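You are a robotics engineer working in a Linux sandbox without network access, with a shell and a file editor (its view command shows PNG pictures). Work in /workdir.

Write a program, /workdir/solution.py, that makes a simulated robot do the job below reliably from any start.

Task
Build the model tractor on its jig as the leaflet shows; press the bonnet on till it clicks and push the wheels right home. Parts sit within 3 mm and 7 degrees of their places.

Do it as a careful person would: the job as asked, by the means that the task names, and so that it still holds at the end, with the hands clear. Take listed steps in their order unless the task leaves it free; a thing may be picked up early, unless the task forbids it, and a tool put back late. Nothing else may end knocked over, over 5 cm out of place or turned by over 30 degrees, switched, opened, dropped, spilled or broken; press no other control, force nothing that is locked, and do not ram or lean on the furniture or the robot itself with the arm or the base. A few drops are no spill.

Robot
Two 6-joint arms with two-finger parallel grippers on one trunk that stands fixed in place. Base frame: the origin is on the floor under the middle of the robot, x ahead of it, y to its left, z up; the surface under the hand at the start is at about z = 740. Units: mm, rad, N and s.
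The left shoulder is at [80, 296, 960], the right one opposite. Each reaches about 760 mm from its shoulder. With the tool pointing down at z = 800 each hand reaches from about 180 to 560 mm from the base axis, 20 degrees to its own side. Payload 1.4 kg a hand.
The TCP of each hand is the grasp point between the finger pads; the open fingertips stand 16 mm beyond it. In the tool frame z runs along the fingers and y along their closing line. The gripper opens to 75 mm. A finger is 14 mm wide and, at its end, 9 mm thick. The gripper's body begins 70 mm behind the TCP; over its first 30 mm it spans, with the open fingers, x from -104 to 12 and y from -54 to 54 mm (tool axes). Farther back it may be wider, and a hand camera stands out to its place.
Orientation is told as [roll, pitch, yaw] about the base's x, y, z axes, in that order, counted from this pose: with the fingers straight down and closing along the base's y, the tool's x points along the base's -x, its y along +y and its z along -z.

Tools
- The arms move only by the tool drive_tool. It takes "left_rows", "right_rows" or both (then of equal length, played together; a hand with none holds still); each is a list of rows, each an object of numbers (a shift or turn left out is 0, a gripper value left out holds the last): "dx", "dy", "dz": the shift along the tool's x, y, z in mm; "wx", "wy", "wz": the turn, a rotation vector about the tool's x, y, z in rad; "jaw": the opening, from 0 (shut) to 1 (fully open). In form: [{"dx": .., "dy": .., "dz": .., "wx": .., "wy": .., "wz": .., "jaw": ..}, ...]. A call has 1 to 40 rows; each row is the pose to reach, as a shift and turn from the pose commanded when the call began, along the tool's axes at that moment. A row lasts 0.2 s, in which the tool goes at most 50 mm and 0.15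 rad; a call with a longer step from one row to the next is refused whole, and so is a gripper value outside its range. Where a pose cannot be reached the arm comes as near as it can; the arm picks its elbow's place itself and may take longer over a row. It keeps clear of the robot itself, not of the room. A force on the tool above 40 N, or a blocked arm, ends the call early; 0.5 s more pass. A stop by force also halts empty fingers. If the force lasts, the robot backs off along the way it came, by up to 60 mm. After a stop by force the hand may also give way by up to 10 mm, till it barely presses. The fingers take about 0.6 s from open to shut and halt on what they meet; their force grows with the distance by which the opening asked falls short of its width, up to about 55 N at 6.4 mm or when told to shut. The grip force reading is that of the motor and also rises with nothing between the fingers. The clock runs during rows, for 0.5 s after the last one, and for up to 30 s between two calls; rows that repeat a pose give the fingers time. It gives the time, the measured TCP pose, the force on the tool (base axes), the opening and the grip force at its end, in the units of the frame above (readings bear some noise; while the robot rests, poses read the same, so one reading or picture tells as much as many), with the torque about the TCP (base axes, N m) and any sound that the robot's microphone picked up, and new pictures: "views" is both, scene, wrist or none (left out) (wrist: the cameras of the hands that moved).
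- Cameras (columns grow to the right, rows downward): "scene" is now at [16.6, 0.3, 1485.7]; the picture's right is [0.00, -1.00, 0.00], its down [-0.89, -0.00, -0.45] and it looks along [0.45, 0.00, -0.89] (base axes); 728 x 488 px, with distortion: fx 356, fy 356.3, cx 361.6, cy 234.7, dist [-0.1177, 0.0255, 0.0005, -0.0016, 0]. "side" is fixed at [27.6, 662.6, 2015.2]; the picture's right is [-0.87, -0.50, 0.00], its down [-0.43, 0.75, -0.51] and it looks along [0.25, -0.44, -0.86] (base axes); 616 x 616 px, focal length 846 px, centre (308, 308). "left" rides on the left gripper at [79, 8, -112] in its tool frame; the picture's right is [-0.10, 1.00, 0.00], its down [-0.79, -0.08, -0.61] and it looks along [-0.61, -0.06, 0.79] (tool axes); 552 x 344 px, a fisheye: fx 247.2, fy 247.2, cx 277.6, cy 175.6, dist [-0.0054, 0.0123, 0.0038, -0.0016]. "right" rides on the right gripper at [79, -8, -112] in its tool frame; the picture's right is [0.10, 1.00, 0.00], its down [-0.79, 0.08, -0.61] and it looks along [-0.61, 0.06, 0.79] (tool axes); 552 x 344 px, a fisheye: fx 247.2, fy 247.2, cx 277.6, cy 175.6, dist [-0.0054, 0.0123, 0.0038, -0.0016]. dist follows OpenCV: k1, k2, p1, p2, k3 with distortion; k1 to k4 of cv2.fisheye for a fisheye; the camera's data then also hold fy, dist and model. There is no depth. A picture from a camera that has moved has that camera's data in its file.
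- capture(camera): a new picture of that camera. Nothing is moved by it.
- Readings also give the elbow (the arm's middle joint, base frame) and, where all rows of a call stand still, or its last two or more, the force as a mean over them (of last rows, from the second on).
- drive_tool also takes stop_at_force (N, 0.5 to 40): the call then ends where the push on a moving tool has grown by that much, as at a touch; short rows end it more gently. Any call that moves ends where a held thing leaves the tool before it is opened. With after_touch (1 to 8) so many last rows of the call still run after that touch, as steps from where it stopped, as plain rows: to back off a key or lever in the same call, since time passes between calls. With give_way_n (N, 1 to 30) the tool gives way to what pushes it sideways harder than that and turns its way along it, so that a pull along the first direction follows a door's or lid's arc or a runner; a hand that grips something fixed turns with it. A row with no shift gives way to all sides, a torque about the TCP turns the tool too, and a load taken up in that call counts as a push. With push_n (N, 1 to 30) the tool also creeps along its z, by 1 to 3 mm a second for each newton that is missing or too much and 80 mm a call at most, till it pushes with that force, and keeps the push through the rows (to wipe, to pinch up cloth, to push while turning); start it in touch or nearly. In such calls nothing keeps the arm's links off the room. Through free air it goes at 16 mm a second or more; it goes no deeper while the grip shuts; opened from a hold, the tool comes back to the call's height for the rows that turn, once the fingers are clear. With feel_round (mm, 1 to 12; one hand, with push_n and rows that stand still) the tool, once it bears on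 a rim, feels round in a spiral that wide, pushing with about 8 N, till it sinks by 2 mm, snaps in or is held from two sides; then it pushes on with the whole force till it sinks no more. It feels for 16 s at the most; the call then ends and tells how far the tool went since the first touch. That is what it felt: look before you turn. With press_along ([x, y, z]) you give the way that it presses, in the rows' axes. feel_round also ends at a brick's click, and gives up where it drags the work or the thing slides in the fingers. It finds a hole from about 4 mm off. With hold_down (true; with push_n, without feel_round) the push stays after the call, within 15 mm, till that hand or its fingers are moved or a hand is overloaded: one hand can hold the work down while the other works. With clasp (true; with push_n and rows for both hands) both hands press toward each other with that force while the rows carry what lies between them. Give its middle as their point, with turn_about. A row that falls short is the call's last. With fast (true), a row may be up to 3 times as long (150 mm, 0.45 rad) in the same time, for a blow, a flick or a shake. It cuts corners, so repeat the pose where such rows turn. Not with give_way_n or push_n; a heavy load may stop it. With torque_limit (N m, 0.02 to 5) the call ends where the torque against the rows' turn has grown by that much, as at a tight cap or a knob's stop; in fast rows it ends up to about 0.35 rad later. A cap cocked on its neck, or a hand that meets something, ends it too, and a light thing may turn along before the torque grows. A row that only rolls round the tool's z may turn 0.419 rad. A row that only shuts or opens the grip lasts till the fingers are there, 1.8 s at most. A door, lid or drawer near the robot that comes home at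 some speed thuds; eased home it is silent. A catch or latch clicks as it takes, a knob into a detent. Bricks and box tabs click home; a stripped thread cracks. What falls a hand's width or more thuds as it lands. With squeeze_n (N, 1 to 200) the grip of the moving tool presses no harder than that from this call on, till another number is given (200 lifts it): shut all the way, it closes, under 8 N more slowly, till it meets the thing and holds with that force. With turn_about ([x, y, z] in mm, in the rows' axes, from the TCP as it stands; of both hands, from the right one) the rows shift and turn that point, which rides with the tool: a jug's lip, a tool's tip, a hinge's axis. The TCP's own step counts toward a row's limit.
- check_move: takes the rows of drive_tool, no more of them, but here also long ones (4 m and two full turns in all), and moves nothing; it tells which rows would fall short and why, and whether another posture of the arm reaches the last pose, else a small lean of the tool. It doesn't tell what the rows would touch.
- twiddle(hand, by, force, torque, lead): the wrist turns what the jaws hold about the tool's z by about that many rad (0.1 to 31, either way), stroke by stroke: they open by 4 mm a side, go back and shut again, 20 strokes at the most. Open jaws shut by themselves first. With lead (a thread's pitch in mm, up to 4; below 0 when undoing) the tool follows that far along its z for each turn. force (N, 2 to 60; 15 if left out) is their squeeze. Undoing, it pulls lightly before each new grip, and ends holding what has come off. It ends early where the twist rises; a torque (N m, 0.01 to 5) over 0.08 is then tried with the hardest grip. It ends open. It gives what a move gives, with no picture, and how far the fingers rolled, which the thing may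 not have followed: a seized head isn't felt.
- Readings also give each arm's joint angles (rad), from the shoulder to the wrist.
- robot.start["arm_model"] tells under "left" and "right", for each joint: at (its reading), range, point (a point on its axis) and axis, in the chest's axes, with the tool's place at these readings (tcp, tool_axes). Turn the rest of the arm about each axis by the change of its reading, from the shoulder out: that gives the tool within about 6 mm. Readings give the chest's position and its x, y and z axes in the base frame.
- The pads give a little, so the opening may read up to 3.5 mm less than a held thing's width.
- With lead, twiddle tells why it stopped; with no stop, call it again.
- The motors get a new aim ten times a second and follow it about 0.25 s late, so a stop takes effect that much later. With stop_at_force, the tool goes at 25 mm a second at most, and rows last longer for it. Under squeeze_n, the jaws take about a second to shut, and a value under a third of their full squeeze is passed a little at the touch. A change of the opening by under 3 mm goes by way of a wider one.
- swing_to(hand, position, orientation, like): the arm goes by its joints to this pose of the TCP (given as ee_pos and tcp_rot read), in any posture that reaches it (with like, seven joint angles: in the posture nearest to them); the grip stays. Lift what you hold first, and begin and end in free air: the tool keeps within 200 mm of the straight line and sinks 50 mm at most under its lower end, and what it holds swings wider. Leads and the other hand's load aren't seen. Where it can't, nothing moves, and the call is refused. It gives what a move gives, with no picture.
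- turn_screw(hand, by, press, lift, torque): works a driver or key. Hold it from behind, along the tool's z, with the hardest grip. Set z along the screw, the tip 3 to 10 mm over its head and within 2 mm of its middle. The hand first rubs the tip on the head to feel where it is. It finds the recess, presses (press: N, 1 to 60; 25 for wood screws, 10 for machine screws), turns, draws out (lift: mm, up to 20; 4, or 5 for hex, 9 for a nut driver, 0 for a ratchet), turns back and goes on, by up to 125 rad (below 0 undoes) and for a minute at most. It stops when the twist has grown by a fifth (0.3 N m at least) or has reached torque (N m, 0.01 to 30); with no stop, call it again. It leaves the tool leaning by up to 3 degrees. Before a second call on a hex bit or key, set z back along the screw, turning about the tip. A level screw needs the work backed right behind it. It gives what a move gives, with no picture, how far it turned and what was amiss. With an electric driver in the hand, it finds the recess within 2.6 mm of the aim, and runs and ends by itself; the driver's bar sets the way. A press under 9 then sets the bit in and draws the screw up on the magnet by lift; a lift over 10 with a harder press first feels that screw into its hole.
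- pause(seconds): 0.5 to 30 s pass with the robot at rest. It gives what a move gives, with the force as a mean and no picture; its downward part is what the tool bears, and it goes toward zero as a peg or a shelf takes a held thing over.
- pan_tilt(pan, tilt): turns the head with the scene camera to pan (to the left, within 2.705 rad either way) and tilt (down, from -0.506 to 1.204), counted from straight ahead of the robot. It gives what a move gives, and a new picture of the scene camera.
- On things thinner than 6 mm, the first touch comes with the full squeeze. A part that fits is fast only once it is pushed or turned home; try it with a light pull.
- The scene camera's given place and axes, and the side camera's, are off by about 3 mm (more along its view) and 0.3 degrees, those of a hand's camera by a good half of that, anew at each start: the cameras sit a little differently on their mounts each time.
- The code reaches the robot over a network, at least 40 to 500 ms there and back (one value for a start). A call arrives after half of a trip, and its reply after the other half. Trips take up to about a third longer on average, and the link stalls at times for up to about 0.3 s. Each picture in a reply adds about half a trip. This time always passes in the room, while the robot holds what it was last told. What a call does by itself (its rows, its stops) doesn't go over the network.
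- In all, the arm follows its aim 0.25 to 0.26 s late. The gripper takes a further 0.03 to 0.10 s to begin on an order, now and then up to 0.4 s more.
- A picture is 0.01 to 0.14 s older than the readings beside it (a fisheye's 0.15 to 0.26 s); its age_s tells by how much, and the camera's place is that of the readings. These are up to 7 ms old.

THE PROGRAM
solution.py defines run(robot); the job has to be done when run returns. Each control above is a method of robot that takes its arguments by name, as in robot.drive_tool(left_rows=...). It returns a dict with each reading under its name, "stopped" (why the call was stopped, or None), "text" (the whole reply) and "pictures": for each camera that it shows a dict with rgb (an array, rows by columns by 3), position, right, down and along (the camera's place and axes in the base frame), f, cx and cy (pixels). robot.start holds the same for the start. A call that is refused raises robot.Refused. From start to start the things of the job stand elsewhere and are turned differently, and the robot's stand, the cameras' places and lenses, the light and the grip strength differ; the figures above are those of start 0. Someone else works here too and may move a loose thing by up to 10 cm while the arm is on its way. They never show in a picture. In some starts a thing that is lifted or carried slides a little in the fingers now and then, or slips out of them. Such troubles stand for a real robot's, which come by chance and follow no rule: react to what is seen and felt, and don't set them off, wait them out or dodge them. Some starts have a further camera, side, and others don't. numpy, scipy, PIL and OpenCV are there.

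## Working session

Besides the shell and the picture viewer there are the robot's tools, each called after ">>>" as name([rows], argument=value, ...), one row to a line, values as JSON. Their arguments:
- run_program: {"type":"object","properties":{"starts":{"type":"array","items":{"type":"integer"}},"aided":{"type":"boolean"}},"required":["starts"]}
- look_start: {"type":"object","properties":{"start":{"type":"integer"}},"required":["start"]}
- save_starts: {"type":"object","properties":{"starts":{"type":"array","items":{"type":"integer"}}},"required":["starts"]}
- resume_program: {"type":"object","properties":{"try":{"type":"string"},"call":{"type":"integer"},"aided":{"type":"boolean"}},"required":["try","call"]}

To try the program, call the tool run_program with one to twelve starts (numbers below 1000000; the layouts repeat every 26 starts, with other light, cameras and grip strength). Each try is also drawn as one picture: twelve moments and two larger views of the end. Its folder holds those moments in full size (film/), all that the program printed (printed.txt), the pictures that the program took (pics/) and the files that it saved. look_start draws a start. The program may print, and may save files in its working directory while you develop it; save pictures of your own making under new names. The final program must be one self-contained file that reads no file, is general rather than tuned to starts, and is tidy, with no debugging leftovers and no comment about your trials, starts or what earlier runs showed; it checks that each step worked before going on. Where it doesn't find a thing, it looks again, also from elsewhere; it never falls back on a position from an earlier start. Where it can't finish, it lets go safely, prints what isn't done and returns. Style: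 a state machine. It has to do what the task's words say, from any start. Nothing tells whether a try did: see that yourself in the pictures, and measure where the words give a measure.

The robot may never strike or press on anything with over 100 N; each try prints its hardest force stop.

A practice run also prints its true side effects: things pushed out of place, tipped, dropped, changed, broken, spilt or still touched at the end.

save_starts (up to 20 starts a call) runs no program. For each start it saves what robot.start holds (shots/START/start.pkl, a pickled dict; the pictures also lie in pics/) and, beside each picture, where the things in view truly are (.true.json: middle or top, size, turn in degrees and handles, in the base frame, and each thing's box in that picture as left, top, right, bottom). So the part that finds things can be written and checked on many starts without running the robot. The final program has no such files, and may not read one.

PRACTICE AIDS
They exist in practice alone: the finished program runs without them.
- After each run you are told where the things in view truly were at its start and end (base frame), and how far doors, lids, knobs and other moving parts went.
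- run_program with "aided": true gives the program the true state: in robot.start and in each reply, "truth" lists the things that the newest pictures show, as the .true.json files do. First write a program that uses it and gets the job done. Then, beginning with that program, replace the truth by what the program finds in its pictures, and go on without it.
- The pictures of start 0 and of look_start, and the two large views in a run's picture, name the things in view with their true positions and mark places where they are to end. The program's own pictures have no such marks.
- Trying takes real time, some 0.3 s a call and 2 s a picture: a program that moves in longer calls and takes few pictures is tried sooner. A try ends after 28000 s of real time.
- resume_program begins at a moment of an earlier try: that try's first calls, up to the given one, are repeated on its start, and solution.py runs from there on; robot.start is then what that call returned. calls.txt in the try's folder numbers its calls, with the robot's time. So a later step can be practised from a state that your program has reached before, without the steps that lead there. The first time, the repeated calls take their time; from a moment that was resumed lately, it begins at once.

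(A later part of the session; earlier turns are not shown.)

```bash
cd /workdir; ls; wc -l src/* dev/*
```

```text
dev
mont.py
pics
runs
shots
solution.py
src
start0
v
     13 src/00_head.py
    120 src/10_geometry.py
     92 src/20_kinematics.py
     69 src/25_calibration.py
    159 src/30_mat.py
    166 src/40_shape.py
     93 src/45_models.py
     87 src/50_sight.py
     67 src/55_world.py
    141 src/60_arm.py
    204 src/65_cell.py
    147 src/70_plan.py
     25 dev/a0.py
     24 dev/chassisP.pkl
     42 dev/e1.py
     49 dev/e2.py
     48 dev/e3.py
     36 dev/e4.py
     24 dev/e5.py
     68 dev/e6.py
     15 dev/g1.py
     12 dev/g2.py
     24 dev/g3.py
     18 dev/g4.py
    429 dev/grip.pkl
     50 dev/hooks.py
     74 dev/lib.py
     19 dev/loc.py
     20 dev/m_chassis.py
     73 dev/m_parts.py
     67 dev/mfit.py
      6 dev/mk.py
     28 dev/partsP.pkl
   2826 dev/survey1.pkl
     10 dev/t.py
     12 dev/t1.py
     12 dev/t10.py
     13 dev/t11.py
     14 dev/t12.py
     11 dev/t13.py
      8 dev/t14.py
      8 dev/t15.py
     17 dev/t16.py
     16 dev/t17.py
      7 dev/t18.py
      9 dev/t19.py
     39 dev/t2.py
     10 dev/t3.py
     15 dev/t4.py
     18 dev/t5.py
     34 dev/t6.py
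     26 dev/t7.py
     10 dev/t8.py
     13 dev/t9.py
     22 dev/world.py
      6 dev/x.py
   5665 total
```

```bash
cd /workdir; cat src/00_head.py src/10_geometry.py src/20_kinematics.py src/25_calibration.py src/30_mat.py
```

```text
"""Builds the model tractor on its jig, in the order of the leaflet."""
from functools import cached_property, lru_cache, reduce
from types import SimpleNamespace

import cv2
import numpy as np
from scipy import ndimage
from scipy.sparse.csgraph import shortest_path
from scipy.spatial import ConvexHull
from scipy.spatial.transform import Rotation

PIXEL_ORIGIN = -0.5
FIELD_RANGE = 22.0
# ----------------------------------------------------------------------------------------------
# Poses (4 x 4 matrices, mm) and cameras
# ----------------------------------------------------------------------------------------------
EX, EY, EZ = np.eye(3)
TOOL_DOWN = np.diag([-1.0, 1.0, -1.0])
deg = np.radians


def unit(v):
    v = np.asarray(v, float)
    return v / (np.linalg.norm(v, axis=-1, keepdims=True) + 1e-12)


def size(v):
    return np.linalg.norm(v, axis=-1)


def flip(R):
    return np.swapaxes(R, -1, -2)


def turn(w):
    """Rotation matrices of rotation vectors."""
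    w = np.array(w, float)
    return Rotation.from_rotvec(w.reshape(-1, 3)).as_matrix().reshape(w.shape + (3,))


def turn_of(R):
    return Rotation.from_matrix(R[..., :3, :3].reshape(-1, 3, 3)).as_rotvec().reshape(R.shape[:-2] + (3,))


def pose(p=(0, 0, 0), R=np.eye(3)):
    T = np.zeros(np.broadcast_shapes(np.shape(p)[:-1], np.shape(R)[:-2]) + (4, 4))
    T[..., :3, :3], T[..., :3, 3], T[..., 3, 3] = R, p, 1
    return T


def spin(axis, degrees, p=(0, 0, 0)):
    return pose(p, turn(unit(axis) * deg(degrees)[..., None]))


def inv(T):
    R = flip(T[..., :3, :3])
    return pose(-(R @ T[..., :3, 3:])[..., 0], R)


def apply(T, pts):
    """Points carried by a pose; by a batch of poses, all the points by each."""
    pts = np.asarray(pts, float)
    return pts @ flip(T[..., :3, :3]) + (T[..., None, :3, 3] if pts.ndim > 1 and T.ndim > 2 else T[..., :3, 3])


def nudged(T, d):
    """T shifted by d[:3] and turned by d[3:] about its own origin, both in the outer axes."""
    return pose(T[..., :3, 3] + d[..., :3], turn(d[..., 3:]) @ T[..., :3, :3])


def shifted(T, d):
    return pose(T[..., :3, 3] + d, T[..., :3, :3])


def gap(A, B):
    """The nudge that takes A to B."""
    return np.concatenate([B[..., :3, 3] - A[..., :3, 3], turn_of(B[..., :3, :3] @ flip(A[..., :3, :3]))], -1)


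def apart(A, B):
    """Distance (mm) and angle (degrees) between two poses."""
    d = gap(A, B)
    return size(d[..., :3]), np.degrees(size(d[..., 3:]))


def camera_pose(picture):
    axes = np.stack([picture[key] for key in ('right', 'down', 'along')], 1)
    return pose(picture['position'], turn(turn_of(axes)))


class Lens:
    """Maps between camera axes (right, down, along) and pixels."""

    def __init__(self, picture):
        self.f = np.array([picture['f'], picture.get('fy', picture['f'])], float)
        self.c = np.array([picture['cx'], picture['cy']], float) + PIXEL_ORIGIN
        self.fisheye = picture.get('model') == 'fisheye'
        self.k = np.r_[np.asarray(picture.get('dist', []), float), np.zeros(5)][:5]
        self.height, self.width = picture['rgb'].shape[:2]

    def _bend(self, a):
        k, s = self.k, a * a
        return a * (1 + s * (k[0] + s * (k[1] + s * (k[2] + s * k[3]))))

    def _distort(self, xy):
        k, x, y = self.k, xy[..., 0], xy[..., 1]
        s = np.minimum(x * x + y * y, 3.0)
        g = 1 + s * (k[0] + s * (k[1] + s * k[4]))
        return np.stack([x * g + 2 * k[2] * x * y + k[3] * (s + 2 * x * x),
                         y * g + k[2] * (s + 2 * y * y) + 2 * k[3] * x * y], -1)

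    def project(self, p):
        if self.fisheye:
            r = np.hypot(p[..., 0], p[..., 1]) + 1e-9
            a = np.arctan2(r, p[..., 2])
            bent = self._bend(np.minimum(a, 1.3)) + np.maximum(a - 1.3, 0)
            xy = p[..., :2] * (bent / r)[..., None]
        else:
            xy = self._distort(p[..., :2] / np.maximum(p[..., 2:], 1e-3))
        return xy * self.f + self.c

    def rays(self, uv):
        d = (np.asarray(uv, float) - self.c) / self.f
        if self.fisheye:
            r = np.hypot(d[..., 0], d[..., 1]) + 1e-12
            a = r.copy()
            for _ in range(6):
                a += r - self._bend(a)
            return np.concatenate([d * (np.sin(a) / r)[..., None], np.cos(a)[..., None]], -1)
        xy = d.copy()
        for _ in range(15):
            xy += d - self._distort(xy)
        return unit(np.concatenate([xy, np.ones_like(xy[..., :1])], -1))
# ----------------------------------------------------------------------------------------------
# Kinematics of one arm (base frame)
# ----------------------------------------------------------------------------------------------
JOINTS = [0, 1, 3, 4, 5, 6]


def read_pose(reply, side):
    return pose(reply[side + '_ee_pos'], Rotation.from_euler('xyz', reply[side + '_tcp_rot']).as_matrix() @ TOOL_DOWN)


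def cross_matrix(a):
    return np.array([[0, -a[2], a[1]], [a[2], 0, -a[0]], [-a[1], a[0], 0]])


def angle_about(axis, u, v):
    """The turn about the axis that takes u nearest to v."""
    return np.arctan2(np.cross(u, v) @ axis, (u * v).sum(-1) - (u @ axis) * (v @ axis))


def swung(axis, angle, v):
    c, s = np.cos(angle)[..., None], np.sin(angle)[..., None]
    return v * c + np.cross(axis, v) * s + axis * np.asarray(v @ axis)[..., None] * (1 - c)


class Chain:
    """Forward and inverse kinematics; joint angles may come in batches."""

    def __init__(self, start, side):
        model = start['arm_model'][side]
        chest = pose(start['chest position'], np.array(start['chest axes'], float).T)
        self.at = np.array(model['at'])[JOINTS]
        self.lo, self.hi = np.array(model['range'])[JOINTS].T
        self.axes = unit(np.array(model['axis'])[JOINTS] @ chest[:3, :3].T)
        self.points = apply(chest, np.array(model['point'])[JOINTS])
        self.tool = chest @ pose(model['tcp'], Rotation.from_matrix(np.array(model['tool_axes']).T).as_matrix())
        self.K = [cross_matrix(a) for a in self.axes]

    def frames(self, q):
        """Tool poses, and the joints' axes and points."""
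        q = np.asarray(q, float)
        R, p = np.broadcast_to(np.eye(3), q.shape[:-1] + (3, 3)), np.zeros(q.shape[:-1] + (3,))
        axes, points = [], []
        for i, K in enumerate(self.K):
            axes.append(R @ self.axes[i])
            points.append(R @ self.points[i] + p)
            a = (q[..., i] - self.at[i])[..., None, None]
            R = R @ (np.eye(3) + np.sin(a) * K + (1 - np.cos(a)) * (K @ K))
            p = points[-1] - R @ self.points[i]
        T = np.zeros(q.shape[:-1] + (4, 4))
        T[..., :3, :3], T[..., :3, 3], T[..., 3, 3] = R @ self.tool[:3, :3], R @ self.tool[:3, 3] + p, 1
        return T, np.stack(axes, -2), np.stack(points, -2)

    def fk(self, q):
        return self.frames(q)[0]

    def fk_jacobian(self, q):
        T, axes, points = self.frames(q)
        J = np.concatenate([np.cross(axes, T[..., None, :3, 3] - points), axes], -1)
        return T, np.swapaxes(J, -1, -2)

    def polish(self, goal, q, rounds=4):
        """Newton steps toward one tool pose."""
        for _ in range(rounds):
            T, J = self.fk_jacobian(q)
            q = q + np.linalg.solve(J, gap(T, goal))
        return q

    def ik(self, T):
        """Joint angles for tool poses (elbow up), and each one's margin (rad) to the ends of its travel."""
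        a, P = self.axes, self.points
        wrist = P[5] + a[5] * np.dot(P[4] - P[5], a[5])
        W = T[..., :3, :3] @ apply(inv(self.tool), wrist) + T[..., :3, 3]
        d0 = angle_about(a[0], wrist - P[0], W - P[0])
        W = P[0] + swung(a[0], -d0, W - P[0])
        roll = swung(a[0], -d0, T[..., :3, :3] @ (self.tool[:3, :3].T @ a[5]))
        side = swung(a[0], -d0, T[..., :3, :3] @ (self.tool[:3, :3].T @ a[4]))
        lean = np.cross(a[4], a[5]) @ a[1]
        d4 = np.sign(lean) * (np.arcsin(np.clip(roll @ a[1], -1, 1)) - np.arcsin(a[5] @ a[1]))
        pitch = angle_about(a[1], swung(a[4], d4, a[5]), roll)
        d5 = angle_about(a[5], a[4], swung(a[4], -d4, swung(a[1], -pitch, side)))
        flat = np.eye(3) - np.outer(a[1], a[1])
        reach = (W - swung(a[1], pitch, wrist - P[3]) - P[1]) @ flat
        upper, fore = (P[2] - P[1]) @ flat, (P[3] - P[2]) @ flat
        cosine = ((reach ** 2).sum(-1) - upper @ upper - fore @ fore) / (2 * size(upper) * size(fore))
        bend = np.arccos(np.clip(cosine, -1, 1))
        d2 = bend - angle_about(a[1], upper, fore)
        d1 = angle_about(a[1], upper + swung(a[1], d2, fore), reach)
        q = self.at + np.stack([d0, d1, d2, pitch - d1 - d2, d4, d5], -1)
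        middle = (self.lo + self.hi) / 2
        q = (q - middle + np.pi) % (2 * np.pi) - np.pi + middle
        margin = np.minimum(np.minimum(q - self.lo, self.hi - q).min(-1), 0.5 * (bend - 0.25))
        return q, np.minimum(margin, np.minimum(1 - cosine, 1 + cosine) * 20)
class Calibration:
    """Where a hand's camera truly is (board frame) at given joint readings; learns from located pictures."""

    JOINT_SD = np.array([0.04, 0.01, 0.005, 0.0015, 0.01, 0.01, 0.01])
    RIGID_SD = np.repeat([6.0, 0.012, 2.0, 0.004, 1.5], [3, 3, 3, 3, 2])
    BACKLASH = np.array([3.0, 1.0, 1.0, 1.5, 2.0, 3.0]) * 1e-3
    NOISE = np.diag(np.repeat([0.4, 0.0016], 3) ** 2)

    def __init__(self, chain, mount, board):
        self.chain, self.mount, self.from_base = chain, mount, inv(board)
        self.terms = np.zeros(6 * len(self.JOINT_SD) + len(self.RIGID_SD))
        self.doubt = np.eye(len(self.terms))
        self.samples, self.rest = [], np.zeros(6)

    @property
    def backlash(self):
        learnt = self.terms[:-len(self.RIGID_SD)].reshape(6, -1)[:, 3] * self.JOINT_SD[3]
        return np.maximum(self.BACKLASH - learnt, 3e-4)

    def model(self, q, slack):
        """Camera poses, their slopes for the joints and for the rigid terms, and the joint terms' factors."""
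        T, axes, points = self.chain.frames(q)
        load = np.cross(axes, apply(T, (-40, 0, -110))[..., None, :] - points)[..., 2]
        for joint, end, weight in ((1, 2, 1.5), (1, 3, 1.0), (2, 3, 1.0)):
            load[..., joint] += weight * np.cross(axes[..., joint, :], points[..., end, :] - points[..., joint, :])[..., 2]
        factors = np.stack([np.ones_like(q), load / 100, np.tanh(load / 5), slack + 0 * q, q - self.chain.at,
                            np.sin(q), np.cos(q)], -1) * self.JOINT_SD
        offsets = (factors * self.terms[:-len(self.RIGID_SD)].reshape(6, -1)).sum(-1) - self.BACKLASH * slack
        T, axes, points = self.chain.frames(q + offsets)
        R = self.from_base[:3, :3]
        cam, axes, points = self.from_base @ T @ self.mount, axes @ R.T, apply(self.from_base, points)
        eye = cam[..., None, :3, 3]
        J = flip(np.concatenate([np.cross(axes, eye - points), axes], -1))
        rigid = np.zeros(J.shape[:-1] + self.RIGID_SD.shape)
        rigid[..., :6] = np.eye(6)
        rigid[..., :3, 3:6] = flip(np.cross(np.eye(3), eye - points[..., :1, :]))
        rigid[..., :3, 6:9] = rigid[..., 3:, 9:12] = cam[..., :3, :3]
        rigid[..., :3, 12:] = flip(unit(np.diff(points[..., 1:4, :], axis=-2)))
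        rigid *= self.RIGID_SD
        return nudged(cam, rigid @ self.terms[-len(self.RIGID_SD):]), J, rigid, factors

    def slopes(self, q, slack):
        """Camera poses, and their slopes for all the learnt terms."""
        cam, J, rigid, factors = self.model(q, slack)
        return cam, np.concatenate([(J[..., None] * factors[..., None, :, :]).reshape(J.shape[:-1] + (-1,)), rigid], -1)

    def camera(self, q, slack):
        """The model, put right near the posture of the last picture."""
        cam, J = self.model(q, slack)[:2]
        if self.samples:
            cam = nudged(cam, self.rest * np.exp(-8 * ((q - self.samples[-1][0]) ** 2).sum(-1, keepdims=True)))
        return cam, J

    def spread(self, q, slack):
        slopes = self.slopes(q, slack)[1]
        return slopes @ self.doubt @ slopes.T + self.NOISE

    def learn(self, q, slack, cam, information):
        weight = np.linalg.inv(self.NOISE + np.linalg.inv(information + 1e-6 * np.eye(6)))
        self.samples = self.samples[-119:] + [(q, slack, cam, weight)]
        qs, slacks, cams, weights = map(np.array, zip(*self.samples))
        for _ in range(3 if len(qs) < 6 else 1):
            guess, slopes = self.slopes(qs, slacks)
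            miss = gap(guess, cams)
            odd = np.einsum('ni,nij,nj->n', miss, weights, miss) * (len(qs) > 12)
            pull = (weights @ slopes / np.sqrt(np.maximum(odd / 25, 1))[:, None, None]).reshape(-1, len(self.terms))
            self.doubt = np.linalg.inv(pull.T @ slopes.reshape(pull.shape) + np.eye(len(self.terms)))
            self.terms = self.terms + self.doubt @ (pull.T @ miss.ravel() - self.terms)
        self.rest = gap(self.model(q, slack)[0], cam)
# ----------------------------------------------------------------------------------------------
# The mat: its printed grid tells where a camera is. Board frame: origin on the mat under the
# middle of the chassis, x across the tractor (away from the robot), y toward its nose, z up.
# ----------------------------------------------------------------------------------------------
MAT_LO, MAT_HI = np.array([-123.0, -308.5]), np.array([194.0, 308.5])
HALF_ROW = np.array([10.22, 29.46, 49.86, 69.15, 89.6, 108.89, 129.33, 148.63, 169.07, 188.31, 208.76, 228, 248.45,
                     267.79, 288.13, 300.16])
LINES = (np.array([-103.38, -83.81, -63.74, -44.21, -24.09, -4.77, 15.36, 34.93, 55, 74.47, 94.55, 114.12, 134.19,
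                   153.56, 173.74, 185.78]),
         np.r_[-HALF_ROW[::-1], HALF_ROW])
PITCH = (19.8, 19.86)
MAT_MARKS = np.array([(x, y, 0) for x in range(-100, 190, 40) for y in range(-280, 290, 40)
                      if abs(x) > 40 or abs(y) > 100], float)


def blueness(rgb):
    f = cv2.GaussianBlur(rgb.astype(np.float32), (0, 0), 0.8)
    return (f[..., 2] - f[..., 0]) / (f.sum(-1) + 25)


def mat_mask(rgb):
    b = blueness(rgb)
    strong = b[b > 0.12]
    level = np.median(strong) if strong.size > 200 else 0.24
    return b > 0.55 * level


def ridge_points(rgb, mask):
    """Middles and directions of the thin light lines on the mat."""
    inside = cv2.morphologyEx(mask.astype(np.uint8), cv2.MORPH_CLOSE, np.ones((3, 3), np.uint8))
    inside = cv2.erode(inside, np.ones((7, 7), np.uint8)) > 0
    g = np.log(cv2.GaussianBlur(rgb[..., :2].astype(np.float32).mean(-1), (0, 0), 1.0) + 8)
    gy, gx = np.gradient(g)
    xx, yy, xy = (cv2.Sobel(g, cv2.CV_32F, a, b, ksize=3) / 4 for a, b in ((2, 0), (0, 2), (1, 1)))
    strength = np.hypot((xx - yy) / 2, xy) - (xx + yy) / 2
    a, b = (cv2.GaussianBlur(m * strength, (0, 0), 1.8) for m in (yy - xx, -2 * xy))
    angle = 0.5 * np.arctan2(b, a)
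    nx, ny = np.cos(angle), np.sin(angle)
    curve = xx * nx * nx + 2 * xy * nx * ny + yy * ny * ny
    t = -(gx * nx + gy * ny) / np.minimum(curve, -1e-6)
    floor = max(0.006, 1.5 * np.median(np.abs(curve[inside]))) if inside.any() else 1
    v, u = np.nonzero(inside & (curve < -floor) & (np.abs(t * nx) <= 0.55) & (np.abs(t * ny) <= 0.55))
    n = np.stack([nx[v, u], ny[v, u]], 1).astype(float)
    return np.stack([u, v], 1) + n * t[v, u, None], n[:, ::-1] * [1, -1]


def on_plane(cam, rays, z=0.0):
    d = rays @ cam[:3, :3].T
    return cam[:3, 3] + d * ((z - cam[2, 3]) / np.minimum(d[..., 2], -1e-3))[..., None]


class Grid:
    """The grid lines that one picture shows."""

    def __init__(self, rgb, lens):
        self.mask = mat_mask(rgb)
        uv, along = ridge_points(rgb, self.mask)
        self.f = lens.f[0]
        self.rays = lens.rays(uv)
        self.planes = unit(np.cross(self.rays, lens.rays(uv + along)))

    def families(self, cam):
        """For each line piece: the board coordinate that is constant along it, and whether it is usable."""
        n = self.planes @ cam[:3, :3].T
        d = self.rays @ cam[:3, :3].T
        slant = np.abs(n[:, :2]) / np.sqrt(1 - d[:, :2] ** 2)
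        return slant.argmax(1), (slant.min(1) < 0.35) & (d[:, 2] < -0.3)

    def search(self, cam, span):
        """Turns (by up to span degrees) and shifts of the camera at which the lines repeat as printed."""
        k, ok = self.families(cam)
        d = self.rays @ cam[:3, :3].T
        steps = deg(np.arange(-span, span + 0.1, 1.5))
        turns = np.stack(np.meshgrid(steps, steps, steps), -1).reshape(-1, 3)
        Rs = Rotation.from_rotvec(turns).as_matrix().astype(np.float32)
        heights = cam[2, 3] * (1 + 0.016 * np.arange(-1, 1.01, 1 / max(2, round(65 * (4 + span) / cam[2, 3])))
                               * max(2, round(65 * (4 + span) / cam[2, 3])))
        sums = []
        for a in (0, 1):
            mine = np.nonzero(ok & (k == a))[0]
            if len(mine) < 15:
                return []
            mine = mine[np.argsort(d[mine, 2])][:max(150, int(0.75 * len(mine)))]
            q = Rs @ d[mine[::max(1, len(mine) // 200)]].T.astype(np.float32)
            wave = (q[:, a] / -q[:, 2])[:, None] * (2 * np.pi / PITCH[a] * heights).astype(np.float32)[:, None]
            sums.append(np.cos(wave).mean(-1) + 1j * np.sin(wave).mean(-1))
        score = np.abs(sums[0]) + np.abs(sums[1])
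        found = []
        for i in np.argsort(-score.max(1))[:3]:
            j = score[i].argmax()
            step = [0, 0, heights[j] - cam[2, 3]]
            for a in (0, 1):
                printed = np.exp(2j * np.pi / PITCH[a] * (LINES[a][1:-1] - cam[a, 3])).sum()
                step[a] = np.angle(printed * np.conj(sums[a][i, j])) / (2 * np.pi) * PITCH[a]
            found.append(nudged(cam, np.r_[step, turns[i]]))
        return found

    def terms(self, cam, width):
        """Misses (px) of the line pieces, their slopes for a nudge of the camera, and their weights."""
        k, ok = self.families(cam)
        p = on_plane(cam, self.rays)
        at = p[np.arange(len(p)), k]
        for a in (0, 1):
            lines = LINES[a]
            at[k == a] = lines[np.searchsorted((lines[1:] + lines[:-1]) / 2, at[k == a])]
            ok &= (p[:, a] > lines[0] - 3) & (p[:, a] < lines[-1] + 3)
        k, at, d = k[ok], at[ok], self.rays[ok] @ cam[:3, :3].T
        across = np.eye(3)[k]
        v = across * (at - cam[k, 3])[:, None] - EZ * cam[2, 3]
        n = np.cross(np.eye(3)[1 - k], v)
        n = unit(n)
        e = self.f * (n * d).sum(1)
        reach = cam[2, 3] / -d[:, 2]
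        J = self.f * np.hstack([n / reach[:, None], np.cross(d, n)])
        return e, J, np.maximum(1 - (e / width) ** 2, 0) ** 2

    def settle(self, cam, widths=(5, 4, 3, 2.5, 2, 1.5, 1.5)):
        """Fits the camera to the lines. Gives its pose, the weight of the support and its information."""
        damp = np.diag([0.02] * 3 + [500.0] * 3)
        for width in widths:
            e, J, w = self.terms(cam, width)
            H = (J.T * w) @ J
            cam = nudged(cam, -np.linalg.solve(H + damp, (J.T * w) @ e))
        return cam, float(w.sum()), H


def outline_score(mask, lens, cam):
    """How well the blue of a picture keeps to the mat's outline."""
    v, u = np.mgrid[2:lens.height:4, 2:lens.width:4].reshape(2, -1)
    p = on_plane(cam, lens.rays(np.stack([u, v], 1)[mask[v, u]]))[:, :2]
    beyond = np.maximum(MAT_LO - p, p - MAT_HI).max(1)
    return -float((beyond > 2).sum())


def locate_camera(rgb, lens, guess, spread):
    """The camera's pose and its information from the grid, given a guess with its covariance; None if unsure."""
    grid = Grid(rgb, lens)
    if len(grid.rays) < 150:
        return None
    shift_sd, turn_sd = (np.sqrt(np.linalg.eigvalsh(block)[-1]) for block in (spread[:3, :3], spread[3:, 3:]))
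    starts = [guess] if shift_sd < 2.5 else []
    if shift_sd > 0.9:
        starts += grid.search(guess, 1.5 * min(5, round(np.degrees(turn_sd) * 1.6 + 1)))
    if not starts:
        return None
    cam, support, H = max((grid.settle(start) for start in starts), key=lambda fit: fit[1])
    if shift_sd > 4:
        cells = [shifted(cam, (i * PITCH[0], j * PITCH[1], 0)) for i in range(-2, 3) for j in range(-2, 3)]
        fits = [grid.settle(cell, (2.5, 1.5)) for cell in cells]
        odds = [fit[1] / 20 + outline_score(grid.mask, lens, fit[0]) / 2
                - gap(guess, fit[0]) @ np.linalg.solve(spread, gap(guess, fit[0])) / 2 for fit in fits]
        cam, support, H = grid.settle(fits[np.argmax(odds)][0], (1.5, 1.5))
    miss = gap(guess, cam)
    H = H / 4
    if support < max(100, 0.3 * len(grid.terms(cam, 1.5)[0])):
        return None
    if miss @ np.linalg.solve(spread + np.linalg.inv(H + 1e-6 * np.eye(6)), miss) > 250:
        return None
    return cam, H
```

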